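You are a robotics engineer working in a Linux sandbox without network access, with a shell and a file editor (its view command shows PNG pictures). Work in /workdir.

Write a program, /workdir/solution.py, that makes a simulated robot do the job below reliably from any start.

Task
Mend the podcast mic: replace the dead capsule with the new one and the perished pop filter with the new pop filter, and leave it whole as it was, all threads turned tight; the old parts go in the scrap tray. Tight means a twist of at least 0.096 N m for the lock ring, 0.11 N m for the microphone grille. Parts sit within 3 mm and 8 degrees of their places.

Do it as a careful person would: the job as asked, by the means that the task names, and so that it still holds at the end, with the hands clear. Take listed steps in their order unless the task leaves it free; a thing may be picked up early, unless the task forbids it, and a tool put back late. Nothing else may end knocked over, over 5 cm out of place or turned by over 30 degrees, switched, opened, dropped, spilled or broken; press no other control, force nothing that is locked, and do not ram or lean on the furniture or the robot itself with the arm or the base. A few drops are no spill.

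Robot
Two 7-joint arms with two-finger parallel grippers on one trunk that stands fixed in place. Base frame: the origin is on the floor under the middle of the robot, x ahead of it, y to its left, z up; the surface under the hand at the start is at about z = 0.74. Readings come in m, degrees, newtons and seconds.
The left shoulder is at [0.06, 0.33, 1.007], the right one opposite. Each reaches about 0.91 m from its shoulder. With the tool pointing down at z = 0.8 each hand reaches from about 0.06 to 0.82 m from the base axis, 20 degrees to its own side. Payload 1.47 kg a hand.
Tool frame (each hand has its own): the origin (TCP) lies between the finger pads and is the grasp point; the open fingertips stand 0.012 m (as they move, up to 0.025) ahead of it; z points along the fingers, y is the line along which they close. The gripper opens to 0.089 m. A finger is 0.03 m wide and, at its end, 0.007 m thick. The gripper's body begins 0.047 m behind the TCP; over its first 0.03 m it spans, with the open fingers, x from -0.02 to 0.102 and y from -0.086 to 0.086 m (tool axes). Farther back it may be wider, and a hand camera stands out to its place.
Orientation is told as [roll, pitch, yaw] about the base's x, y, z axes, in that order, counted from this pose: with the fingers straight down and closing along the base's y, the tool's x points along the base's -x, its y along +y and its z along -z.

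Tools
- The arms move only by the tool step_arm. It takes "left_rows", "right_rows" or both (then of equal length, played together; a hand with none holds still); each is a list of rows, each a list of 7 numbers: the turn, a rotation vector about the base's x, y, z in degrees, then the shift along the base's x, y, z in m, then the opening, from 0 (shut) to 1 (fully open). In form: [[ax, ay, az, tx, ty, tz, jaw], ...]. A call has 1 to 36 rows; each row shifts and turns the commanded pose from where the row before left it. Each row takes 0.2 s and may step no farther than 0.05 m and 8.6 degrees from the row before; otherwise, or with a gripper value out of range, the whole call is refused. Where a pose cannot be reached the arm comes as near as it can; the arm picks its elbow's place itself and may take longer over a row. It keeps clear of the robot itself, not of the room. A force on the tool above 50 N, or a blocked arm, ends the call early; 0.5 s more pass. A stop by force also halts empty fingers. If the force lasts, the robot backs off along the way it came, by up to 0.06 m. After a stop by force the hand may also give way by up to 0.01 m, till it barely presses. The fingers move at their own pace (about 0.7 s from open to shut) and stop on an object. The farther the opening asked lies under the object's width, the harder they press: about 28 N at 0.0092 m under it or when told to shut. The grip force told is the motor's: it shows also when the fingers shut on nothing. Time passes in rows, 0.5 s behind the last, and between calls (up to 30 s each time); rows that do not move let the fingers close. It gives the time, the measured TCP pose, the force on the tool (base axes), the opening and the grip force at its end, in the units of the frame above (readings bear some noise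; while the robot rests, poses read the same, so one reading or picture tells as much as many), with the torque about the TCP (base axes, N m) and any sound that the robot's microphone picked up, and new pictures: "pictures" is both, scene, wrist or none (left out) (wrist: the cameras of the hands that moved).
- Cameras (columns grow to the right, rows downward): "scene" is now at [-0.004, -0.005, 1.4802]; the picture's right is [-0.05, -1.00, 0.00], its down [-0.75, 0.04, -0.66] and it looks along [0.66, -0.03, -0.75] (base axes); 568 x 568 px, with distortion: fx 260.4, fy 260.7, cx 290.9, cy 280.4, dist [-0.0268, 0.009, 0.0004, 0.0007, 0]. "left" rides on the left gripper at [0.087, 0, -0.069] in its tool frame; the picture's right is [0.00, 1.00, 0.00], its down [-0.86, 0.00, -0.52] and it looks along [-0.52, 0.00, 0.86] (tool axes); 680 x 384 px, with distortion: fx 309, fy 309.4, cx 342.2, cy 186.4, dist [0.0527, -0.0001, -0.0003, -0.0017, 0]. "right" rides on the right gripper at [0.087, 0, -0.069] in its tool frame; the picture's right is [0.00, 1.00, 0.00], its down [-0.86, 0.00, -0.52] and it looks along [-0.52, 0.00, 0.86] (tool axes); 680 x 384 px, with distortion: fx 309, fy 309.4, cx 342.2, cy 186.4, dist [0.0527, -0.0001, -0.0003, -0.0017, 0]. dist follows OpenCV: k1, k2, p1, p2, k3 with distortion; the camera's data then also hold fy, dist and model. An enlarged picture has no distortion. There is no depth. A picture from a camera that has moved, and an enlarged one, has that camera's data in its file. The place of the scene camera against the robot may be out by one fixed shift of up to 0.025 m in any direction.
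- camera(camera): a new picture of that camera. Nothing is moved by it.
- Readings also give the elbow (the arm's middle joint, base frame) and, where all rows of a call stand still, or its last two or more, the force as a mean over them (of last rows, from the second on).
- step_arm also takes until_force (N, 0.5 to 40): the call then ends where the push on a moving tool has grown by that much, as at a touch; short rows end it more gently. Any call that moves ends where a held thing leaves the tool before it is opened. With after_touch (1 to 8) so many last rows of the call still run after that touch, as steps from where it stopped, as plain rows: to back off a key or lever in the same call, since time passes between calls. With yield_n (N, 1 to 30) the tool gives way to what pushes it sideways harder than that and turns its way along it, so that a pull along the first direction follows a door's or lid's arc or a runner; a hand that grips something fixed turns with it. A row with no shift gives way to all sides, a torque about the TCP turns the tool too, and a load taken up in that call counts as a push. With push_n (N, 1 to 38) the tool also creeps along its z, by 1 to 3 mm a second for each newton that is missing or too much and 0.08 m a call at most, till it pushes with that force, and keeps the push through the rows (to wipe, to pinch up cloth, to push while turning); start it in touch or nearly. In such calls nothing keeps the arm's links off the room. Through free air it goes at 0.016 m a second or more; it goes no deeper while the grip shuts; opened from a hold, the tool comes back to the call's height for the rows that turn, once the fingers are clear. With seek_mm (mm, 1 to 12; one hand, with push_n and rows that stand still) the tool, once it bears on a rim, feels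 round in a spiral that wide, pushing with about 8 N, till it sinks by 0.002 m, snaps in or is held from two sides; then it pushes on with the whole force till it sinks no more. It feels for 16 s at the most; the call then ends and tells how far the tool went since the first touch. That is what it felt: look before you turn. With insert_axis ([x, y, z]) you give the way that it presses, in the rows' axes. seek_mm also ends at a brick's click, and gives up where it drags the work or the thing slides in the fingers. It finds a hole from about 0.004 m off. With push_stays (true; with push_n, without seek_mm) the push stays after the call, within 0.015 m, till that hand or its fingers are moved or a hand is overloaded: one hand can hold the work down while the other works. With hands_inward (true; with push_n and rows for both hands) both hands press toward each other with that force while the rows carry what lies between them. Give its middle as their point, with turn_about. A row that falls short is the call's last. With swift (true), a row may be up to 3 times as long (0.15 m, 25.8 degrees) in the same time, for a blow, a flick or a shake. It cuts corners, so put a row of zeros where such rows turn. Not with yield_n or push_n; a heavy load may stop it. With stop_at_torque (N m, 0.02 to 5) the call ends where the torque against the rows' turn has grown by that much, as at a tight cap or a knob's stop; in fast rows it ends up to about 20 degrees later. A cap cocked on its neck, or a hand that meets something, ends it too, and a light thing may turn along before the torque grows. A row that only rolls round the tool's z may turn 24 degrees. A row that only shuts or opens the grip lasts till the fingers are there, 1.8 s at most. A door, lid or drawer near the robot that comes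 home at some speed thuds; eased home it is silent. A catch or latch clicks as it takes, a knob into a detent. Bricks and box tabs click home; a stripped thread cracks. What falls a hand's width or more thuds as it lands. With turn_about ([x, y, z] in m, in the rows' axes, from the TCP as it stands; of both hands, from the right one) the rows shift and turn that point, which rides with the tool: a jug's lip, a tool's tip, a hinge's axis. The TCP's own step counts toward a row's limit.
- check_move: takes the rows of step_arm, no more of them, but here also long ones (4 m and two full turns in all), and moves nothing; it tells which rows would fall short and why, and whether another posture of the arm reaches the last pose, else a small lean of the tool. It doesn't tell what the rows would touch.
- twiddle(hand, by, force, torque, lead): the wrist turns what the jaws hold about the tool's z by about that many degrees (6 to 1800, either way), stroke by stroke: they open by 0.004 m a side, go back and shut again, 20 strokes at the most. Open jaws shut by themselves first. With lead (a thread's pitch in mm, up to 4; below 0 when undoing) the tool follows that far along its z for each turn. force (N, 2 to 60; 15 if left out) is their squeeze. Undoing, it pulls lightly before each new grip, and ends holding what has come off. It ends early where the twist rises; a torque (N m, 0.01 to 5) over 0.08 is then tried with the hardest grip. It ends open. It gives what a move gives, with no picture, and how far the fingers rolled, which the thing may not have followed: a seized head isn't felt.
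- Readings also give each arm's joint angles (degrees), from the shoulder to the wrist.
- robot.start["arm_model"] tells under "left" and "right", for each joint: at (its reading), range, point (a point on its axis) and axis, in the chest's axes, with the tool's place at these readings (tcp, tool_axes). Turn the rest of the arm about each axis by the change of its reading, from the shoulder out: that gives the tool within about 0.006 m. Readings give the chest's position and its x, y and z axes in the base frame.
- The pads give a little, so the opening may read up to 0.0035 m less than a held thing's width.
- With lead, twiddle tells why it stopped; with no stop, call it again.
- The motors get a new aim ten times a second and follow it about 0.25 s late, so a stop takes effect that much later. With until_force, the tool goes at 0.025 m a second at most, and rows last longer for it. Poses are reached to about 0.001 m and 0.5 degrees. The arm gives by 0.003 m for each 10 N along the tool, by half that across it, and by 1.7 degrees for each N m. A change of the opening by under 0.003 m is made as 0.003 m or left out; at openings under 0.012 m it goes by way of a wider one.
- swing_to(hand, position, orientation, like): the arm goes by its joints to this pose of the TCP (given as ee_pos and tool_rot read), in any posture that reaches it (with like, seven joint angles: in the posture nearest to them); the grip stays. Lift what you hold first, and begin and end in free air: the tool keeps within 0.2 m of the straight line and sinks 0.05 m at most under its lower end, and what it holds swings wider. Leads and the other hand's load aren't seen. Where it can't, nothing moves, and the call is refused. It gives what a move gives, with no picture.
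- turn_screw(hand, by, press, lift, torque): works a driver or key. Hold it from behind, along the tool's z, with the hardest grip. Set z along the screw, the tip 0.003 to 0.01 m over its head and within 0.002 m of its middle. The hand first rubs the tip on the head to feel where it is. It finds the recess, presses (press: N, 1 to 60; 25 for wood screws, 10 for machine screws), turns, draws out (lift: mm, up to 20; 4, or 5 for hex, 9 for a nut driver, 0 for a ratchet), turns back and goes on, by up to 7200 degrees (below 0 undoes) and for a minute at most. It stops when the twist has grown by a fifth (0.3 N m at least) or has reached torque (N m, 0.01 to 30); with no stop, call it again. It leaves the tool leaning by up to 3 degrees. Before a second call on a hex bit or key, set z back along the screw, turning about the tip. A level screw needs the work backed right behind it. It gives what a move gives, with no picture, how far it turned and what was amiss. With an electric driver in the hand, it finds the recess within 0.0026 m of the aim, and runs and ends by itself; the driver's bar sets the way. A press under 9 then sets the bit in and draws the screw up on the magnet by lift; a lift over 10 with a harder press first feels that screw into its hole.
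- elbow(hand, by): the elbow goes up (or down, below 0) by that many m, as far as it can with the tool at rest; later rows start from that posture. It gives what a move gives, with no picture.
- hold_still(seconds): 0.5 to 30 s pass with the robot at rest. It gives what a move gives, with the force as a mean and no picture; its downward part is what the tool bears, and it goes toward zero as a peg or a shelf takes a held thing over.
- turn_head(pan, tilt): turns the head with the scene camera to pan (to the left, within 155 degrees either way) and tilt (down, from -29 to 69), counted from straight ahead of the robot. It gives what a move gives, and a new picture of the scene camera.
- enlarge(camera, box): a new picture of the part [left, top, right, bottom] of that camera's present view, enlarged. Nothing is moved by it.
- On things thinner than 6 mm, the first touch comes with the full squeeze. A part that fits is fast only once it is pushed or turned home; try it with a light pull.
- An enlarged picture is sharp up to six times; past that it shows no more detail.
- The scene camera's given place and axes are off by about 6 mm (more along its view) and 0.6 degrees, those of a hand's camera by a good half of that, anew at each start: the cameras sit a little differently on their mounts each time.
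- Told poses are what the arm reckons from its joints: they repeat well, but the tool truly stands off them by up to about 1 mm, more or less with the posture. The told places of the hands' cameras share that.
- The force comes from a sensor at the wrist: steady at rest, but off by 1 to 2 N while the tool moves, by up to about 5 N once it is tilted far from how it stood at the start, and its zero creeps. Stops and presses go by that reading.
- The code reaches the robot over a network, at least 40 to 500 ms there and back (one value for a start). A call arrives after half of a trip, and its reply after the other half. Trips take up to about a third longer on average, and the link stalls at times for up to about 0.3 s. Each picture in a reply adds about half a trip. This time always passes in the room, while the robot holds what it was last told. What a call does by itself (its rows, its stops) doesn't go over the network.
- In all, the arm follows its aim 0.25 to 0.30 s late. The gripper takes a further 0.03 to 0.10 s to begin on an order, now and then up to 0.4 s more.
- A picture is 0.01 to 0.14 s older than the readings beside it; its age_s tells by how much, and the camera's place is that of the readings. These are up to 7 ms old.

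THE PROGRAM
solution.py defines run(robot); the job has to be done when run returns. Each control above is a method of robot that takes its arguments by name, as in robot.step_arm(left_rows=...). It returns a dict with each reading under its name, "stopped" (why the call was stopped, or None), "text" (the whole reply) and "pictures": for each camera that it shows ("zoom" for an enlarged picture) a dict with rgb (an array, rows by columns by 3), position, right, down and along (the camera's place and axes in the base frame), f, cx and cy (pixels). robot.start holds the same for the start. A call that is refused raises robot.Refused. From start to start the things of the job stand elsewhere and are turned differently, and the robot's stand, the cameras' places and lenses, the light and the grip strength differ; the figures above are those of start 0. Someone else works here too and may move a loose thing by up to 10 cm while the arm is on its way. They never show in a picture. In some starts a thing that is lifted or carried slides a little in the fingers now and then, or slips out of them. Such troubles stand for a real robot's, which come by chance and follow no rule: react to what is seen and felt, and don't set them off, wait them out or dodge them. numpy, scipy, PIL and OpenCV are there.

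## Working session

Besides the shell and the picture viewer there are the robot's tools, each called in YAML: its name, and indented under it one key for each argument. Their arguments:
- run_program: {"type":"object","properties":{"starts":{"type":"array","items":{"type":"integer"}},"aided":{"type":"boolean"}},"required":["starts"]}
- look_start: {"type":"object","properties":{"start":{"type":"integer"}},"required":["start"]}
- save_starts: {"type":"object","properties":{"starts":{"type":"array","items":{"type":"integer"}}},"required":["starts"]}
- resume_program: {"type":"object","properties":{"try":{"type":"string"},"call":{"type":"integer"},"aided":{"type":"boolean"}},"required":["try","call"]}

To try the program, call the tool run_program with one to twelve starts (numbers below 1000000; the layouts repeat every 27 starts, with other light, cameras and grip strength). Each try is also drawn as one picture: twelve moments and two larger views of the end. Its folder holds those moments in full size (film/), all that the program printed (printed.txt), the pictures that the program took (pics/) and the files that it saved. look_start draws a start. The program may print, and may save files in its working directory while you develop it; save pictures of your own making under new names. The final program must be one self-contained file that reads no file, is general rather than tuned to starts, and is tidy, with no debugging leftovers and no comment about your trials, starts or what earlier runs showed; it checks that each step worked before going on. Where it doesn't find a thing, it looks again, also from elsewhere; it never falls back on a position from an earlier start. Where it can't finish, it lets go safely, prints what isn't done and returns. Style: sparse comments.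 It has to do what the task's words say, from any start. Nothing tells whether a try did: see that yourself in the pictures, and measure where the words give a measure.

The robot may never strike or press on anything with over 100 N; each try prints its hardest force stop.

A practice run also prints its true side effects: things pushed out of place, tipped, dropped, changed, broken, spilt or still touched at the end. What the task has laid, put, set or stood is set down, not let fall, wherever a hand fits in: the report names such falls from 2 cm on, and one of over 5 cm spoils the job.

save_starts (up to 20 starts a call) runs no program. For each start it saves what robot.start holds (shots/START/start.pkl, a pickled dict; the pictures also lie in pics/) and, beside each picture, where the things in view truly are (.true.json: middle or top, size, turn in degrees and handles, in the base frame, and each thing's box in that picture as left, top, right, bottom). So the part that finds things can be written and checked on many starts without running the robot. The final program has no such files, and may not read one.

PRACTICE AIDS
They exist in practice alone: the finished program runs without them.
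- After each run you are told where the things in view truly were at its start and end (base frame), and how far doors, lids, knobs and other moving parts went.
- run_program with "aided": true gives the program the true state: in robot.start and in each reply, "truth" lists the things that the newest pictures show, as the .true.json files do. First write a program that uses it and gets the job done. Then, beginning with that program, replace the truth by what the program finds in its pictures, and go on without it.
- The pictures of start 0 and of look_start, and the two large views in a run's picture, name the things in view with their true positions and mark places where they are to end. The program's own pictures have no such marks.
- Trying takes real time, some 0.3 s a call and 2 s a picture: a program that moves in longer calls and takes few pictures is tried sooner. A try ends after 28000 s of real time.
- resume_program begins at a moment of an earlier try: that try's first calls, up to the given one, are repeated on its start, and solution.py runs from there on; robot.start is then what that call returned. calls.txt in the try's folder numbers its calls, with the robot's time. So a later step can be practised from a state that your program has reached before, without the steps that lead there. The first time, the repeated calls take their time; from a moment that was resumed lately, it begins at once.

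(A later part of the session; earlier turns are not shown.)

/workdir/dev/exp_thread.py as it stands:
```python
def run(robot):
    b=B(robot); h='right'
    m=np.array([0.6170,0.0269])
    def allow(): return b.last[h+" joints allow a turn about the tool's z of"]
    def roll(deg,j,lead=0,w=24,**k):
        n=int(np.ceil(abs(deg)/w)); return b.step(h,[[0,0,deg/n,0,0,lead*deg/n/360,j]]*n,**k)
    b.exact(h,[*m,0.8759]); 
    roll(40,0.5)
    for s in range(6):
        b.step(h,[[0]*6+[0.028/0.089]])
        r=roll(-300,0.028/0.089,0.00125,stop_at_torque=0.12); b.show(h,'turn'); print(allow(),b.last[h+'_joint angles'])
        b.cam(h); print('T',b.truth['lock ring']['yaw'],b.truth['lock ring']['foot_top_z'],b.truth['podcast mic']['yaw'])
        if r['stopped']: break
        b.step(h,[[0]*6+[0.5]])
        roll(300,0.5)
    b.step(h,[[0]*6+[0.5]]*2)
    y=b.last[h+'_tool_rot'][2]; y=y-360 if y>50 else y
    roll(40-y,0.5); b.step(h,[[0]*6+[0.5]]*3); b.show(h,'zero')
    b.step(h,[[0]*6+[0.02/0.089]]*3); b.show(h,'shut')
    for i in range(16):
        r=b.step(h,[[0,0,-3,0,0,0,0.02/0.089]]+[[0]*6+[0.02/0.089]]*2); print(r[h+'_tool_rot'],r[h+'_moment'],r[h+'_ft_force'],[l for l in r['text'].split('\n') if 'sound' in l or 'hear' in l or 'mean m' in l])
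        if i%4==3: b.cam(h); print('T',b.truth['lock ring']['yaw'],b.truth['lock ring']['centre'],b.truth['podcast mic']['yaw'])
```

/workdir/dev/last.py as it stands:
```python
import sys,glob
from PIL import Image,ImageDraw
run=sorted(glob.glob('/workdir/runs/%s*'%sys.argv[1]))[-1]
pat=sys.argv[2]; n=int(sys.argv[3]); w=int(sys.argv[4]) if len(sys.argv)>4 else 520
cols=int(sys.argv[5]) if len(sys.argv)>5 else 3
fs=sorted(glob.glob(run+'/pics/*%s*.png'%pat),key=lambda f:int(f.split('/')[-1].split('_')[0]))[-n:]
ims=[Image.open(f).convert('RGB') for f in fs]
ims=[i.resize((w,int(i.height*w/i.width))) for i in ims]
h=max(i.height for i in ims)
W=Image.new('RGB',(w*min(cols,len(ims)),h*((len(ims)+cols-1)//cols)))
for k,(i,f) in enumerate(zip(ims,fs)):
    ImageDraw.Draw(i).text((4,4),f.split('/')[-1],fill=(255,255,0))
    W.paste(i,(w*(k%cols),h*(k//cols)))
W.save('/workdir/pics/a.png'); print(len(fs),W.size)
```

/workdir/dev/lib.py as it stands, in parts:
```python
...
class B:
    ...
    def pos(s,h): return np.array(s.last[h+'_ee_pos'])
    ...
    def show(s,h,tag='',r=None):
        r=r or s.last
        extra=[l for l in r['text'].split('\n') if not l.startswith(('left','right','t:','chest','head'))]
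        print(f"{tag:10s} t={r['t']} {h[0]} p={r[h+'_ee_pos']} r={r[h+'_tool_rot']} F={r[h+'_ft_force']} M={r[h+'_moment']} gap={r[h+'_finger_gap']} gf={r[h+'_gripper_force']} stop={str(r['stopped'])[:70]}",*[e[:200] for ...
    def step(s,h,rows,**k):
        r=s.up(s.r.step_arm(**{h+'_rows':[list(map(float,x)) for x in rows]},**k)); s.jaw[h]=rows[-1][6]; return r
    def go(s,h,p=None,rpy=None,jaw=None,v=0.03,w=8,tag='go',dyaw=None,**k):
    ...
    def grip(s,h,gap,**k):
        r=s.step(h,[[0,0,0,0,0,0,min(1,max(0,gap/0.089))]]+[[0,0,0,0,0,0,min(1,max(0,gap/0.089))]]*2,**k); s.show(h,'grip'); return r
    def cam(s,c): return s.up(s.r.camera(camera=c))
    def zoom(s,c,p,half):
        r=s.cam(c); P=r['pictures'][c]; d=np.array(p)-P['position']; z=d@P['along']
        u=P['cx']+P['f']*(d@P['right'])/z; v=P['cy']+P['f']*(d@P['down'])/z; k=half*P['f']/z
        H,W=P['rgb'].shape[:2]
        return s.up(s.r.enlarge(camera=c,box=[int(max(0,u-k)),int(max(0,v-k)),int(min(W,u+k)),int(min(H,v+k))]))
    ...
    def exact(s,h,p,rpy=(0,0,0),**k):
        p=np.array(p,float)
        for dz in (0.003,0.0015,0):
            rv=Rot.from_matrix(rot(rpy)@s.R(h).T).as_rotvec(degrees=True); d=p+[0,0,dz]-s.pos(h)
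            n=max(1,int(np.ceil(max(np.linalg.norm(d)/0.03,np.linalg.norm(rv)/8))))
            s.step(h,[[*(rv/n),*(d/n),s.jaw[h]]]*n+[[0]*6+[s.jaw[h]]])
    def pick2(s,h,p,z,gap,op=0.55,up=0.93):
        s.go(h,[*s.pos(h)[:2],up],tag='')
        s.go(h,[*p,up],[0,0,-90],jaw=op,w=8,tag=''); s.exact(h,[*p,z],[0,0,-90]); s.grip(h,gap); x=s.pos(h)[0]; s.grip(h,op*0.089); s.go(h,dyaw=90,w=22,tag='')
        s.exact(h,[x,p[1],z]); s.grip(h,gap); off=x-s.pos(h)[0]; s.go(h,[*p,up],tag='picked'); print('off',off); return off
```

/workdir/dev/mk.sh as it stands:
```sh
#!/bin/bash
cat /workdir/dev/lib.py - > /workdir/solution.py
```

```bash
cd /workdir; head -6 runs/020*/printed.txt | cut -c1-190; tail -32 runs/020*/calls.txt | head -12
```

```text
turn       t=596.0 r p=[0.6171, 0.0262, 0.8749] r=[-0.4, -0.1, 99.7] F=[2.6, 0.8, -0.5] M=[0.02, 0.03, 0.01] gap=0.0349 gf=16.8 stop=None
[70.0, -310.0] [37.6, 43.3, -7.7, 70.2, 5.7, 66.5, 110.1]
T 75.0 [0.847, 0.868] -50.0
turn       t=606.8 r p=[0.6171, 0.0261, 0.8738] r=[-0.3, 0.0, 99.7] F=[3.6, 1.6, -0.5] M=[0.04, 0.03, 0.01] gap=0.0349 gf=16.6 stop=None
[70.0, -310.0] [37.0, 43.3, -6.8, 70.2, 4.9, 66.4, 110.4]
T 135.0 [0.846, 0.867] -50.0
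326 613.8 s step_arm
327 617.6 s step_arm
328 617.9 s camera
329 619.2 s step_arm
330 622.8 s step_arm
331 624.6 s step_arm
332 627.4 s step_arm
333 627.7 s camera
334 629.3 s step_arm
335 631.9 s step_arm
336 633.3 s step_arm
337 635.0 s step_arm
```

```bash
cd /workdir
dev/mk.sh <<'EOF'
def run(robot):
    b=B(robot); h='right'
    m=np.array([0.6170,0.0269])
    def roll(deg,j,lead=0,w=24,**k):
        n=int(np.ceil(abs(deg)/w)); return b.step(h,[[0,0,deg/n,0,0,lead*deg/n/360,j]]*n,**k)
    def put(name,off,z0,z1,f=5,o=(0,0),up=0.93):
        b.go(h,[*m,up],tag='')
        c=m+np.array(o)/1000-[off,0]
        b.exact(h,[*c,z0]); a=b.pos(h)
        b.zoom(h,[*m,z0-0.03],0.045)
        n=min(36,int((z0-z1+0.002)/0.003)+1)
        r=b.step(h,[[0,0,0,0,0,-(z0-z1+0.002)/n,b.jaw[h]]]*n,until_force=f)
        e=b.pos(h)
        print('T',name,o,'start',np.round((a[:2]+[off,0]-m)*1000,1),'end',np.round((e[:2]+[off,0]-m)*1000,1),'high %.1f'%((e[2]-z1)*1000),r[h+'_ft_force'],r[h+'_moment'],r['t'],r['stopped'] and r['stopped'][:20])
    def T(n): b.cam(h); t=b.truth[n]; print('T',n,t['centre'],t['yaw'],t['tilt'],t['foot_top_z'],b.truth['podcast mic']['centre'],b.truth['podcast mic']['yaw'])
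    b.grip(h,0.05)
    off=b.pick2(h,[0.451,0.021],0.7662,0.022); put('cap',off,0.903,0.8915); b.grip(h,0.045); T('resonator cap')
    off=b.pick2(h,[0.658,-0.184],0.7722,0.0345); put('filter',off,0.905,0.8912); b.grip(h,0.05); T('new pop filter')
    off=b.pick2(h,[0.4515,-0.1795],0.790,0.038,op=0.7,up=0.945); put('grille',off,0.937,0.8793,up=0.945); T('microphone grille')
    for s in range(7):
        if s: b.step(h,[[0]*6+[0.040/0.089]])
        r=roll(-260 if s==0 else -300,0.040/0.089,0.001,stop_at_torque=0.15,w=24 if s<3 else 10); b.show(h,'turn'); T('microphone grille')
        if r['stopped'] and r[h+'_moment'][2]>0.08: break
        b.step(h,[[0]*6+[0.62]])
        y=b.last[h+'_tool_rot'][2]; y=y-360 if y>50 else y
        roll(40-y,0.62)
    for i in range(6):
        r=b.step(h,[[0,0,-3,0,0,0,0.04/0.089]]+[[0]*6+[0.04/0.089]]*2); print('T',r[h+'_tool_rot'],r[h+'_moment'],r[h+'_ft_force'])
    T('microphone grille')
    b.step(h,[[0]*6+[0.7]])
    y=b.last[h+'_tool_rot'][2]; y=y-360 if y>50 else y
    roll(-y,0.7)
    off=b.pick2(h,[0.451,-0.081],0.787,0.0525,op=0.85,up=0.955); put('foam',off,0.945,0.893,f=10,up=0.955); T('foam windshield')
    b.grip(h,0.075); b.go(h,[*m,0.945]); b.grip(h,0); 
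    b.go(h,[*m,0.92],v=0.002,until_force=8,tag='T press'); T('foam windshield')
    b.go(h,[*m,0.96],jaw=1);T('foam windshield')
EOF
```

```text
(no output)
```

resume_program:
  try: "020_start4"
  call: 343
  aided: true

```text
start 4: the program ran to its end; ended at 862 s after 137 calls; force stops 0; side effects: none; picture: runs/021_start4/film.png
truly, at the start (base frame, m): podcast mic middle [0.617, 0.027, 0.795], turned -50.0 degrees; new capsule middle [0.57, -0.252, 0.765], turned -18.0 degrees; new pop filter middle [0.658, -0.184, 0.755], turned 150.0 degrees; foam windshield middle [0.617, 0.027, 0.875], turned -50.0 degrees; microphone grille middle [0.617, 0.027, 0.86], turned -50.0 degrees; scrap top [0.613, 0.298, 0.744], turned -123.0 degrees; scrap tray middle [0.613, 0.298, 0.752], turned -123.0 degrees; spares board middle [0.597, -0.279, 0.745], turned -91.0 degrees
truly, at the end (base frame, m): podcast mic middle [0.617, 0.027, 0.795], turned -50.0 degrees; new capsule middle [0.617, 0.027, 0.855], turned -19.0 degrees; resonator cap middle [0.617, 0.027, 0.872], turned -44.0 degrees; new pop filter middle [0.617, 0.027, 0.874], turned 151.0 degrees; foam windshield middle [0.617, 0.027, 0.875], turned -51.0 degrees; lock ring middle [0.617, 0.027, 0.855], turned 13.0 degrees; microphone grille middle [0.617, 0.027, 0.86], turned 44.0 degrees; dead capsule middle [0.529, 0.14, 0.759], turned -49.0 degrees; perished pop filter middle [0.449, 0.101, 0.749], turned -44.0 degrees; scrap top [0.613, 0.298, 0.744], turned -123.0 degrees; microphone leaflet middle [0.887, 0.017, 0.873], turned -100.0 degrees; scrap tray middle [0.613, 0.298, 0.752], turned -123.0 degrees; spares board middle [0.596, -0.28, 0.745], turned -91.0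 degrees
05, 0.36] [-0.1, -0.2, -0.6]
T [0.1, 0.1, 26.2] [-0.01, 0.02, 0.47] [-2.7, -1.9, 0.1]
T [0.2, 0.2, 23.2] [0.04, -0.01, 0.43] [-0.6, 0.4, -0.5]
T microphone grille [0.617, 0.027, 0.86] 44.0 0 [0.826, 0.893] [0.617, 0.027, 0.795] -50.0
           t=818.1 r p=[0.616, 0.0257, 0.9549] r=[0.2, 0.2, 0.2] F=[-0.1, -0.4, -0.9] M=[0.06, -0.01, 0.0] gap=0.0619 gf=0.0 stop=None
           t=821.4 r p=[0.452, -0.0809, 0.9555] r=[-0.3, -0.3, -90.2] F=[-0.4, -0.3, -0.6] M=[0.03, -0.06, 0.0] gap=0.076 gf=0.1 stop=None
grip       t=828.4 r p=[0.451, -0.0807, 0.7876] r=[0.1, 0.4, -90.0] F=[-0.5, -0.1, -0.1] M=[0.04, -0.08, 0.0] gap=0.0527 gf=1.0 stop=None
grip       t=830.0 r p=[0.451, -0.0808, 0.7876] r=[0.1, 0.4, -90.0] F=[-0.5, -0.1, -0.6] M=[0.01, -0.08, 0.0] gap=0.076 gf=0.0 stop=None
           t=831.9 r p=[0.4509, -0.0798, 0.7877] r=[0.2, 0.1, 0.1] F=[-0.6, 0.2, -0.5] M=[-0.03, -0.07, 0.0] gap=0.076 gf=0.0 stop=None
grip       t=837.6 r p=[0.4515, -0.0807, 0.7875] r=[-0.3, 0.1, -0.2] F=[-0.5, -0.3, -0.7] M=[0.05, -0.07, 0.0] gap=0.0527 gf=2.1 stop=None
picked     t=839.7 r p=[0.4511, -0.0818, 0.9548] r=[-0.1, -0.2, -0.3] F=[-0.4, -0.5, -0.9] M=[0.06, -0.07, 0.0] gap=0.0527 gf=1.2 stop=None
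off -0.0005000000000000004
           t=841.9 r p=[0.6167, 0.0268, 0.9549] r=[-0.3, 0.0, -0.2] F=[-0.3, -0.3, 0.0] M=[0.05, -0.06, -0.01] gap=0.0527 gf=1.2 stop=None
T foam (0, 0) start [-0.1 -0.1] end [-0.1 -0.1] high 10.8 [-0.2, -0.2, -0.4] [0.03, -0.03, 0.0] 850.6 stopped in row 16 (r
T foam windshield [0.617, 0.027, 0.875] -51.0 0 [0.847, 0.904] [0.617, 0.027, 0.795] -50.0
grip       t=852.7 r p=[0.6176, 0.0269, 0.9045] r=[0.2, 0.4, -0.2] F=[-0.2, -0.3, -0.2] M=[0.04, -0.02, 0.01] gap=0.0743 gf=0.0 stop=None
go         t=854.0 r p=[0.6169, 0.0265, 0.9449] r=[0.2, 0.4, -0.2] F=[-0.2, -0.2, -0.7] M=[0.04, -0.02, 0.0] gap=0.0743 gf=0.0 stop=None
grip       t=856.0 r p=[0.6169, 0.0265, 0.9448] r=[0.2, 0.4, -0.2] F=[-0.2, 0.0, -0.6] M=[0.01, -0.03, 0.0] gap=0.0 gf=22.7 stop=None
T press    t=859.8 r p=[0.6179, 0.0267, 0.926] r=[0.4, 0.1, -0.3] F=[0.2, -0.2, 0.1] M=[0.05, 0.0, 0.01] gap=0.0 gf=22.6 stop=stopped in row 13 (right hand): the force on the tool changed by as mu
T foam windshield [0.617, 0.027, 0.874] -51.0 0 [0.846, 0.903] [0.617, 0.027, 0.795] -50.0
go         t=861.5 r p=[0.6159, 0.027, 0.9603] r=[0.4, 0.1, -0.2] F=[-0.1, -0.2, -0.7] M=[0.04, 0.0, 0.0] gap=0.0888 gf=0.1 stop=None
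T foam windshield [0.617, 0.027, 0.875] -51.0 0 [0.846, 0.903] [0.617, 0.027, 0.795] -50.0
```

```bash
cd /workdir; grep -E "^(T|off|turn|picked)" runs/021*/printed.txt | cut -c1-190; tail -1 runs/021*/calls.txt; python3 dev/last.py 021 zoom 4 600 2
```

```text
picked     t=667.2 r p=[0.4509, 0.0212, 0.9296] r=[0.2, 0.1, -0.1] F=[-0.1, 0.0, -0.6] M=[0.01, -0.01, -0.01] gap=0.0265 gf=16.9 stop=None
off -0.0005000000000000004
T cap (0, 0) start [ 0.1 -0.3] end [-0.7 -0.2] high 0.9 [-1.1, -0.5, 3.0] [-0.01, 0.02, -0.01] 675.6 None
T resonator cap [0.617, 0.027, 0.872] -45.0 0 [0.866, 0.877] [0.617, 0.027, 0.795] -50.0
picked     t=700.1 r p=[0.6571, -0.1839, 0.9304] r=[-0.2, -0.1, 0.0] F=[-0.4, 0.0, -1.0] M=[0.0, -0.05, 0.0] gap=0.0353 gf=0.8 stop=None
off -0.000300000000000078
T filter (0, 0) start [-0.   0.3] end [0.2 0.2] high -0.9 [-0.3, -0.2, 3.5] [-0.02, -0.02, 0.0] 709.3 None
T new pop filter [0.617, 0.027, 0.874] 151.0 0 [0.865, 0.883] [0.617, 0.027, 0.795] -50.0
picked     t=733.7 r p=[0.451, -0.1794, 0.9452] r=[0.1, -0.2, 0.2] F=[-0.1, -0.2, -1.1] M=[0.03, -0.02, 0.0] gap=0.0447 gf=19.6 stop=None
off -0.00020000000000003348
T grille (0, 0) start [0.3 0.7] end [-0.1  0. ] high 7.1 [-0.2, -0.3, 0.0] [0.0, -0.04, 0.01] 745.7 stopped in row 20 (r
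T microphone grille [0.617, 0.027, 0.863] 45.0 0 [0.829, 0.896] [0.617, 0.027, 0.795] -50.0
turn       t=749.2 r p=[0.6169, 0.0269, 0.8857] r=[0.0, 0.1, 100.4] F=[0.0, -0.4, -0.9] M=[0.04, -0.02, 0.02] gap=0.0447 gf=16.5 stop=None
T microphone grille [0.617, 0.027, 0.862] 145.0 0 [0.829, 0.896] [0.617, 0.027, 0.795] -50.0
turn       t=760.0 r p=[0.6168, 0.0271, 0.8843] r=[0.1, -0.1, 99.7] F=[0.1, -0.3, -0.7] M=[0.05, -0.01, -0.02] gap=0.0447 gf=16.7 stop=None
T microphone grille [0.617, 0.027, 0.861] -155.0 0 [0.828, 0.895] [0.617, 0.027, 0.795] -50.0
turn       t=770.9 r p=[0.6167, 0.0273, 0.8832] r=[0.1, 0.0, 99.8] F=[-0.3, -0.4, -0.6] M=[0.06, -0.07, 0.02] gap=0.0447 gf=16.2 stop=None
T microphone grille [0.617, 0.027, 0.86] -95.0 0 [0.827, 0.894] [0.617, 0.027, 0.795] -50.0
turn       t=783.5 r p=[0.6166, 0.0269, 0.8827] r=[0.2, -0.1, -174.3] F=[-0.1, 0.1, -0.8] M=[0.0, 0.0, -0.18] gap=0.0447 gf=16.9 stop=stopped in row 23 (right hand): the torque grew by the a
T microphone grille [0.617, 0.027, 0.86] 51.0 0 [0.826, 0.893] [0.617, 0.027, 0.795] -50.0
turn       t=791.1 r p=[0.6162, 0.0265, 0.8826] r=[0.2, 0.0, 34.0] F=[0.0, 0.4, -0.3] M=[-0.01, -0.05, -0.12] gap=0.0447 gf=15.1 stop=stopped in row 3 (right hand): the torque grew by the am
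T microphone grille [0.617, 0.027, 0.86] 49.0 0 [0.826, 0.893] [0.617, 0.027, 0.795] -50.0
turn       t=796.7 r p=[0.6163, 0.0264, 0.8829] r=[0.1, 0.0, 39.5] F=[0.2, 0.8, -0.3] M=[0.01, -0.05, -0.13] gap=0.0447 gf=14.2 stop=stopped in row 2 (right hand): the torque grew by the amo
T microphone grille [0.617, 0.027, 0.86] 55.0 0 [0.826, 0.893] [0.617, 0.027, 0.795] -50.0
turn       t=802.3 r p=[0.6163, 0.0264, 0.8828] r=[0.1, 0.0, 37.6] F=[-0.5, -0.1, -0.6] M=[0.03, -0.05, -0.14] gap=0.0447 gf=16.2 stop=stopped in row 2 (right hand): the torque grew by the a
T microphone grille [0.617, 0.027, 0.86] 52.0 0 [0.826, 0.893] [0.617, 0.027, 0.795] -50.0
T [0.1, 0.0, 37.4] [0.05, 0.02, 0.0] [-0.1, -0.5, -0.6]
T [0.1, 0.0, 34.6] [0.05, -0.03, 0.16] [-0.2, -0.2, -0.5]
T [0.2, 0.0, 31.5] [0.04, -0.01, 0.19] [-0.2, 0.1, -0.7]
T [0.2, 0.0, 28.7] [0.04, -0.05, 0.36] [-0.1, -0.2, -0.6]
T [0.1, 0.1, 26.2] [-0.01, 0.02, 0.47] [-2.7, -1.9, 0.1]
T [0.2, 0.2, 23.2] [0.04, -0.01, 0.43] [-0.6, 0.4, -0.5]
T microphone grille [0.617, 0.027, 0.86] 44.0 0 [0.826, 0.893] [0.617, 0.027, 0.795] -50.0
picked     t=839.7 r p=[0.4511, -0.0818, 0.9548] r=[-0.1, -0.2, -0.3] F=[-0.4, -0.5, -0.9] M=[0.06, -0.07, 0.0] gap=0.0527 gf=1.2 stop=None
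off -0.0005000000000000004
T foam (0, 0) start [-0.1 -0.1] end [-0.1 -0.1] high 10.8 [-0.2, -0.2, -0.4] [0.03, -0.03, 0.0] 850.6 stopped in row 16 (r
T foam windshield [0.617, 0.027, 0.875] -51.0 0 [0.847, 0.904] [0.617, 0.027, 0.795] -50.0
T press    t=859.8 r p=[0.6179, 0.0267, 0.926] r=[0.4, 0.1, -0.3] F=[0.2, -0.2, 0.1] M=[0.05, 0.0, 0.01] gap=0.0 gf=22.6 stop=stopped in row 13 (right hand): the force on the tool changed by
T foam windshield [0.617, 0.027, 0.874] -51.0 0 [0.846, 0.903] [0.617, 0.027, 0.795] -50.0
T foam windshield [0.617, 0.027, 0.875] -51.0 0 [0.846, 0.903] [0.617, 0.027, 0.795] -50.0
480 861.8 s camera
4 (1200, 678)
```

View /workdir/pics/a.png

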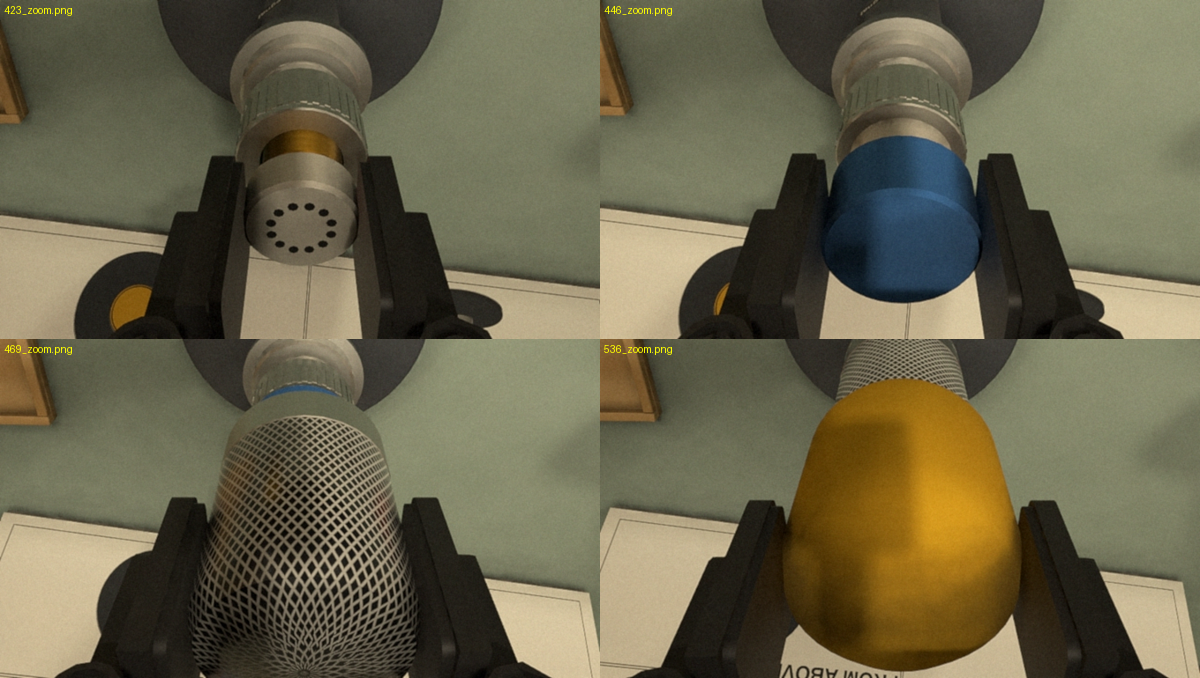

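```bash
cd /workdir
cat > dev/p1_base.py <<'EOF'
"""Mend the podcast mic: strip it, scrap the old capsule and pop filter, rebuild it with the new ones."""
from dataclasses import dataclass

import cv2
import numpy as np
from scipy import ndimage
from scipy.optimize import least_squares
from scipy.spatial.transform import Rotation

TABLE = 0.74
FULL_OPENING = 0.089
SHOULDER = {"left": np.array([0.06, 0.33, 1.007]), "right": np.array([0.06, -0.33, 1.007])}
UP = np.array([0.0, 0.0, 1.0])


class Trouble(Exception):
    """A step that cannot be done."""


def norm(v):
    return float(np.linalg.norm(v))


def at(xy, z):
    return np.array([xy[0], xy[1], z], float)


def heading(degrees):
    return np.array([np.cos(np.radians(degrees)), np.sin(np.radians(degrees)), 0.0])


def wrapped(degrees):
    return (degrees + 180.0) % 360.0 - 180.0


def tool_axes(yaw, lean=0.0, roll=0.0):
    """Fingers down, the camera behind them as seen along yaw; lean points them ahead."""
    return Rotation.from_euler("xyz", [roll, -lean, yaw], degrees=True).as_matrix() @ np.diag([-1.0, 1.0, -1.0])


def fingertip(gap):
    """How far the fingertips stand ahead of the TCP."""
    return np.sqrt(0.055**2 - (gap / 2 - 0.009) ** 2) - 0.030
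EOF
cat > dev/p3_hand.py <<'EOF'


class Hand:
    """One arm. It keeps track of the commanded pose, from which the rows are counted."""

    def __init__(self, robot, side):
        self.robot, self.side = robot, side
        self.sign = 1 if side == "left" else -1
        self.reply = robot.start
        self.aim = self.position
        self.yaw = self.read("tool_rot")[2]
        self.yaw = self.nearest_yaw(self.yaw, self.aim, 360)
        self.lean = 0.0
        self.aim_axes = self.axes
        self.opening = self.gap
        self.correction = np.zeros(6)

    def read(self, name):
        return np.array(self.reply[f"{self.side}_{name}"], float)

    @property
    def position(self):
        return self.read("ee_pos")

    @property
    def axes(self):
        roll, pitch, yaw = self.read("tool_rot")
        return tool_axes(yaw, -pitch, roll)

    @property
    def gap(self):
        return float(self.read("finger_gap"))

    def azimuth(self, point):
        d = point[:2] - SHOULDER[self.side][:2]
        return float(np.degrees(np.arctan2(d[1], d[0])))

    def yaw_at(self, point, turn=0.0):
        """The yaw that lies `turn` degrees (0 to 320) from one end of the wrist's range."""
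        return self.azimuth(point) + self.sign * (turn + 5)

    def nearest_yaw(self, yaw, point, period=180):
        first = self.yaw_at(point, -25)
        return first + self.sign * (self.sign * (yaw - first) % period)

    def spare_reach(self, point, yaw=0.0, lean=0.0):
        z = tool_axes(yaw, lean)[:, 2]
        to_flange = point - 0.247 * z - SHOULDER[self.side]
        aside = to_flange - (to_flange @ z) * z
        return 0.641 - norm(to_flange - 0.076 * aside / norm(aside))

    def play(self, rows, **options):
        for first in range(0, len(rows), 36):
            part = [[float(v) for v in row] for row in rows[first:first + 36]]
            self.reply = self.robot.step_arm(**{f"{self.side}_rows": part}, **options)
            if self.reply["stopped"]:
                break
        return self.reply["stopped"]

    def row(self, turn=(0, 0, 0), shift=(0, 0, 0)):
        return [*turn, *shift, min(1.0, max(0.0, self.opening / FULL_OPENING))]

    def rows_to(self, point, yaw, lean, step, turn):
        upright = abs(lean) + abs(self.lean) < 0.01
        turn = turn if upright else min(turn, 7.5)
        angle = np.hypot(yaw - self.yaw, lean - self.lean)
        count = int(max(1, np.ceil(norm(point - self.aim) / step), np.ceil(angle / turn)))
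        rows, before = [], tool_axes(self.yaw, self.lean)
        for share in np.arange(1, count + 1) / count:
            after = tool_axes(self.yaw + share * (yaw - self.yaw), self.lean + share * (lean - self.lean))
            rows.append(self.row(Rotation.from_matrix(after @ before.T).as_rotvec(degrees=True),
                                 (point - self.aim) / count))
            before = after
        self.aim, self.yaw, self.lean = np.array(point, float), yaw, lean
        return rows

    def trim(self):
        """A row that takes out what the orientation has drifted."""
        wanted = tool_axes(self.yaw, self.lean)
        turn = Rotation.from_matrix(wanted @ self.aim_axes.T).as_rotvec(degrees=True)
        count = int(np.ceil(norm(turn) / 7.5)) if norm(turn) > 0.15 else 0
        return [self.row(turn / max(count, 1))] * count

    def move(self, *points, yaw=None, lean=None, step=0.035, turn=20.0, settle=0, **options):
        """Go through the points; the turn is made on the longest leg. Tells why it stopped, if it did."""
        points = [np.array(p, float) for p in points] or [self.aim]
        legs = [norm((b - a)[:2]) for a, b in zip([self.aim] + points, points)]
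        rows = self.trim()
        for i, point in enumerate(points):
            turning = i == int(np.argmax(legs))
            rows += self.rows_to(point, yaw if turning and yaw is not None else self.yaw,
                                 lean if turning and lean is not None else self.lean, step, turn)
        stopped = self.play(rows + [self.row()] * settle, **options)
        self.follow(stopped, upright_leg=len(points) == 1 and legs[0] < 0.003)
        return stopped

    def follow(self, stopped, upright_leg=False):
        wanted = tool_axes(self.yaw, self.lean)
        if stopped or norm(self.position - self.aim) > 0.003:
            self.aim = at(self.aim, self.position[2]) if stopped and upright_leg else self.position
            self.yaw += wrapped(self.read("tool_rot")[2] - self.yaw)
            self.aim_axes = self.axes
        else:
            self.aim = self.aim + 0.25 * (self.position - self.aim)
            drift = Rotation.from_matrix(self.axes @ wanted.T).as_rotvec()
            self.aim_axes = Rotation.from_rotvec(0.3 * drift).as_matrix() @ wanted

    def go(self, *points, **how):
        """A move through free air that has to arrive."""
        goal = np.array(points[-1] if points else self.aim, float)
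        stopped = self.move(*points, **how)
        if not stopped and norm(self.position - goal) > 0.003:
            stopped = self.move(goal, **how)
        if stopped or norm(self.position - goal) > 0.005:
            raise Trouble(f"the {self.side} hand did not get to {np.round(goal, 3)}")

    def lower(self, z, force, xy=None):
        """Go down to z by feel; tells whether something was touched."""
        return bool(self.move(at(self.aim if xy is None else xy, z), step=0.005, until_force=force))

    def jaws(self, opening, settle=0):
        self.opening = opening
        self.play([self.row()] * (1 + settle))

    def picture(self):
        self.reply = {**self.reply, **self.robot.camera(camera=self.side)}
        return View(self.reply["pictures"][self.side], self)
EOF
cat > dev/proto.py <<'EOF'


import pickle, os
class View:
    def __init__(s,p,hand): s.p=p
    def project(s,X):
        P=s.p; d=np.array(X)-P['position']; z=d@P['along']
        return P['cx']+P['f']*(d@P['right'])/z, P['cy']+P['f']*(d@P['down'])/z, P['f']/z
PART={ # name: truth name, width, height, seat, TCP over bottom, squeeze
 'foam':('foam windshield',0.057,0.057,0.846,0.047,0.051),
 'grille':('microphone grille',0.047,0.067,0.826,0.049,0.039),
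 'old filter':('perished pop filter',0.036,0.018,0.865,0.0275,0.029),
 'cap':('resonator cap',0.027,0.010,0.8665,0.0262,0.021),
 'lock':('lock ring',0.035,0.021,0.844,0.028,0.028),
 'damper':('damping ring',0.028,0.009,0.853,0.0265,0.022),
 'old capsule':('dead capsule',0.021,0.038,0.836,0.045,0.014),
 'new capsule':('new capsule',0.021,0.038,0.836,0.045,0.014),
 'new filter':('new pop filter',0.036,0.018,0.865,0.029,0.0345)}
class Spy:
    def __init__(s,robot): s.r=robot; s.start=robot.start; s.truth={}; s.up(robot.start); s.data=[]; s.Refused=robot.Refused
    def up(s,r):
        t=r.get('truth')
        if t:
            s.now={x['name']:x for x in (t['things'] if isinstance(t,dict) else t)}; s.truth.update(s.now)
        s.t=r.get('t',getattr(s,'t',0))
        extra=[k for k in r if k not in s.start and 'joints allow' not in k and 'mean' not in k]
        if extra: print('   extra',s.t,{k:r[k] for k in extra})
        return r
    def __getattr__(s,n): return lambda **k: s.up(getattr(s.r,n)(**k))
def run(robot):
    R=Spy(robot); H={s:Hand(R,s) for s in SHOULDER}
    def keep(tag,h,pic): R.data.append(dict(tag=tag,pic=pic,truth=dict(R.now),all=dict(R.truth),side=h.side,pos=h.position,rot=h.read('tool_rot'),gap=h.gap))
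    def shot(tag,h,X=None,half=0.04):
        v=h.picture(); keep(tag,h,v.p)
        if X is not None:
            u,w,k=v.project(X); k*=half
            r=R.enlarge(camera=h.side,box=[int(max(0,u-k*1.77)),int(max(0,w-k)),int(min(680,u+k*1.77)),int(min(384,w+k))]); keep(tag+' zoom',h,r['pictures']['zoom'])
    def C(n): return np.array(R.truth[n]['centre'])
    def rest(h): h.opening=0.089; h.go(at(h.aim,max(h.aim[2],0.95)),[0.36,h.sign*0.40,1.02],yaw=h.sign*15,lean=0)
    def inhand(tag,h,n,pic=True):
        t,w,ht,seat,over,sq=PART[n]
        shot(tag+' '+n,h,h.position+h.axes[:,2]*(over-ht/2) if pic else None,0.045)
        if t in R.now:
            d=(C(t)-h.position)@h.axes; print('H',R.t,tag,n,'off',np.round((d-[0,0,over-ht/2])*1000,1),'tilt',R.truth[t]['tilt'],'gap',h.gap,h.read('gripper_force'),'z %.3f'%h.position[2])
            if norm(d)>0.05: raise Trouble('lost '+n+str(R.truth[t]))
        else: print('H',R.t,tag,n,'unseen',h.gap)
    def find(h,n):
        t,w,ht,seat,over,sq=PART[n]
        for k in range(3):
            p=C(t); lean=0
            while h.spare_reach(at(p,0.85),h.yaw_at(p),lean)<0: lean+=5
            q=at(p,0.94); 
            while h.spare_reach(q,h.yaw_at(p),lean)<0: q=q-0.01*heading(h.azimuth(p))
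            h.opening=w+0.02; h.go(at(h.aim,0.94) if h.spare_reach(at(h.aim,0.94),h.yaw,h.lean)>0 else h.aim,q,at(p,0.85),yaw=h.yaw_at(p),lean=lean)
            shot('find '+n,h,C(t),max(0.035,ht*0.8))
            if norm(C(t)-p)<0.004: return C(t)
            print('MOVED',R.t,n,p,C(t),R.truth[t]['tilt'])
    def pick(h,n,cross=False,light=False):
        t,w,ht,seat,over,sq=PART[n]; p=find(h,n); z=p[2]-ht/2+over
        if cross: 
            h.go(yaw=h.yaw+h.sign*90); shot('find90 '+n,h,p,max(0.035,ht*0.8))
        tool=at(p,z)-(0.02*np.sin(np.radians(h.lean)))*heading(h.yaw)
        h.go(tool+UP*0.015); 
        if h.lower(z,5): print('BUMP',n)
        if cross:
            h.jaws(sq); x=h.position; c=h.axes[:,1]; h.jaws(w+0.016); h.go(h.aim+((x-h.aim)@c)*c,yaw=h.yaw-h.sign*90)
        if light: h.jaws(sq); h.jaws(0.041); sq=0.0347
        h.jaws(sq); inhand('gripped',h,n)
        if light: h.go(h.aim+UP*0.015,step=0.004); h.jaws(0.029)
    def setdown(h,n,xy,z0=TABLE,lean=None):
        t,w,ht,seat,over,sq=PART[n]
        top=max(h.aim[2],0.83+over)
        if norm(h.aim[:2]-m)>0.05 and h.aim[2]<top: h.go(at(h.aim,top)); inhand('lifted',h,n,False)
        h.go(at(xy,top),yaw=h.yaw_at(at(xy,0)),lean=lean); inhand('carried',h,n,False)
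        h.go(at(xy,z0+over+0.018)); h.lower(z0+over-0.006,3); print('  set',n,'%.1f'%((h.position[2]-z0-over)*1000)); h.jaws(w+0.016); h.go(at(h.aim,0.85)); shot('parked '+n,h)
    def strip(h,n):
        nonlocal m
        t,w,ht,seat,over,sq=PART[n]; h.opening=w+0.018
        h.go(at(h.aim,0.945),at(m,0.945),yaw=h.yaw_at(m)); shot('mic '+n,h,at(m,0.85),0.05)
        if norm(C('podcast mic')[:2]-m)>0.0015: print('MIC MOVED',m,C('podcast mic')); m=C('podcast mic')[:2]; h.go(at(m,0.945))
        h.go(at(m,seat+over),step=0.015)
        if n in('grille','lock'):
            pitch=0.001 if n=='grille' else 0.00125
            a,b=sorted([h.yaw_at(m,0),h.yaw_at(m,305)])
            for k in range(6):
                h.opening=w+0.01; h.go(at(m,h.aim[2]),yaw=a,turn=24); h.jaws(sq,1); c=h.axes[:,1]
                print('  grip off %.1f'%(((h.position-at(m,0))@c)*1000),h.read('ft_force'),h.read('joint angles')[6])
                h.move(at(m,h.aim[2]+pitch*305/360),yaw=b,turn=24)
                if k>=3:
                    z=h.aim[2]
                    if not h.move(at(m,z+0.006),step=0.003,until_force=5): break
                    print('  still on')
                h.jaws(w+0.01)
        else: h.jaws(sq)
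        inhand('gripped',h,n)
        clear={'foam':0.9,'grille':0.89,'old filter':0.882,'cap':0.882,'lock':0.882,'damper':0.882,'old capsule':0.858}[n]
        h.move(at(m,clear+over+0.005),step=0.008); inhand('pulled',h,n)
    def mount(h,n):
        t,w,ht,seat,over,sq=PART[n]
        clear={'foam':0.9,'grille':0.89,'new filter':0.884,'cap':0.882,'lock':0.882,'damper':0.882,'new capsule':0.858}[n]
        h.go(at(h.aim,clear+over+0.012)); inhand('lifted',h,n,False)
        h.go(at(m,clear+over+0.012),yaw=h.yaw_at(m),settle=1); inhand('above',h,n)
        start=seat+(0.0037 if n=='lock' else 0.003 if n=='grille' else 0)
        hang=h.position[2]-(C(t)[2]-ht/2)
        for k in range(4):
            h.lower(start+hang-0.002,10 if n=='foam' else 6,m); high=h.position[2]-hang-start
            print('  mount',n,'high %.1f'%(high*1000),np.round((h.position[:2]-m)*1000,1))
            if high<0.002: break
            h.play([h.row()]*2,push_n=5,seek_mm=2); h.aim=h.position; print('  seek',h.reply['stopped'])
        if n in('grille','lock'):
            pitch=0.001 if n=='grille' else 0.00125
            a,b=sorted([h.yaw_at(m,0),h.yaw_at(m,305)]); done=0
            for k in range(8):
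                if h.yaw-a>30:
                    d=h.yaw-a if done>=980 else min(h.yaw-a,1000-done); y=h.yaw
                    st=h.move(at(m,h.aim[2]-pitch*d/360),yaw=h.yaw-d,turn=24 if done<980 else 8,**({} if done<980 else dict(stop_at_torque=0.13))); done+=y-h.yaw
                    if st: break
                if h.yaw-a<=30: h.jaws(w+0.01); h.go(at(m,h.aim[2]),yaw=b,turn=24); h.jaws(sq)
            if h.yaw-a<45: h.jaws(w+0.01); h.go(yaw=h.yaw+90,turn=24); h.jaws(sq)
            T=[]
            for k in range(12):
                h.move(yaw=h.yaw-3,settle=1); T.append(h.read('moment')[2])
                if T[-1]>0.25: break
            print('  tight',n,done,T)
        h.jaws(w+0.018); h.go(at(m,0.945)); shot('mounted '+n,h,at(m,0.86),0.05); print('  now',n,R.truth[t]['centre'],R.truth[t]['tilt'])
    try:
        for s in H.values(): 
            for p in ([0.40,s.sign*0.14,1.03],[0.40,s.sign*0.36,1.03]): s.go(p,yaw=0); shot('survey',s)
        r=R.camera(camera='scene'); keep('scene',s,r['pictures']['scene'])
        m=C('podcast mic')[:2]
        W=max(H.values(),key=lambda h:h.spare_reach(at(m,0.95))); L,Rt=H['left'],H['right']; print('hand',W.side,m,W.spare_reach(at(m,0.95)))
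        for turn in (0,90,180):
            W.go(at(m,0.955),yaw=W.yaw_at(m,turn),settle=1); shot('calib',W,at(m,0.79),0.1)
        spots=[]; obst=[(m,0.14),(C('scrap tray')[:2],0.14),(C('new capsule')[:2],0.1),(C('new pop filter')[:2],0.1)]
        B=R.truth['spares board']; 
        def offboard(p):
            d=at(p,0)-B['centre']; return max(abs(d@heading(B['yaw']))-0.16,abs(d@heading(B['yaw']+90))-0.085)>0.045
        G=[np.array([x,y]) for x in np.arange(0.38,0.66,0.01) for y in np.arange(-0.3,0.3,0.01)]
        def spot(hands):
            c=[p for p in G if offboard(p) and all(norm(p-o)>r for o,r in obst) and all(h.spare_reach(at(p,0.94))>0 for h in hands)]
            p=min(c,key=lambda p:norm(p-m)); obst.append((p,0.088)); return p
        S={n:spot([W,L,Rt] if n in('cap','relay') else [W]) for n in('cap','relay','foam','grille','lock','damper')}; print(S)
        def scrap(n,k,held=False):
            if not held: pick(L,n,light=n=='old filter')
            T=R.truth['scrap tray']; p=np.array(T['centre'])+k*0.03*heading(T['yaw'])
            setdown(L,n,p[:2],0.744)
        for n in('foam','grille'): strip(W,n); setdown(W,n,S[n])
        strip(W,'old filter'); setdown(W,'old filter',S['cap'])
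        for n in('lock','damper'): strip(W,n); setdown(W,n,S[n])
        strip(W,'old capsule')
        if W is L: scrap('old capsule',1,True)
        else: setdown(W,'old capsule',S['relay']); rest(W); scrap('old capsule',1)
        scrap('old filter',-1)
        if W is not L: rest(L)
        def fetch(n):
            if W.spare_reach(at(C(PART[n][0]),0.94))<0:
                if W is L: rest(L)
                pick(Rt,n); setdown(Rt,n,S['relay'])
                if W is L: rest(Rt)
        for n in('new capsule','damper','lock','cap','new filter','grille','foam'):
            if n.startswith('new'): fetch(n)
            pick(W,n,cross=True); mount(W,n)
        rest(W); print('DONE')
    except Exception as e:
        import traceback; traceback.print_exc(); print('FAILED',R.t,repr(e))
        for h in H.values(): shot('end',h)
    pickle.dump(R.data,open('data.pkl','wb'))
EOF
cat dev/p1_base.py dev/p3_hand.py dev/proto.py > solution.py; python3 -c "import solution"
```

```text
(no output)
```

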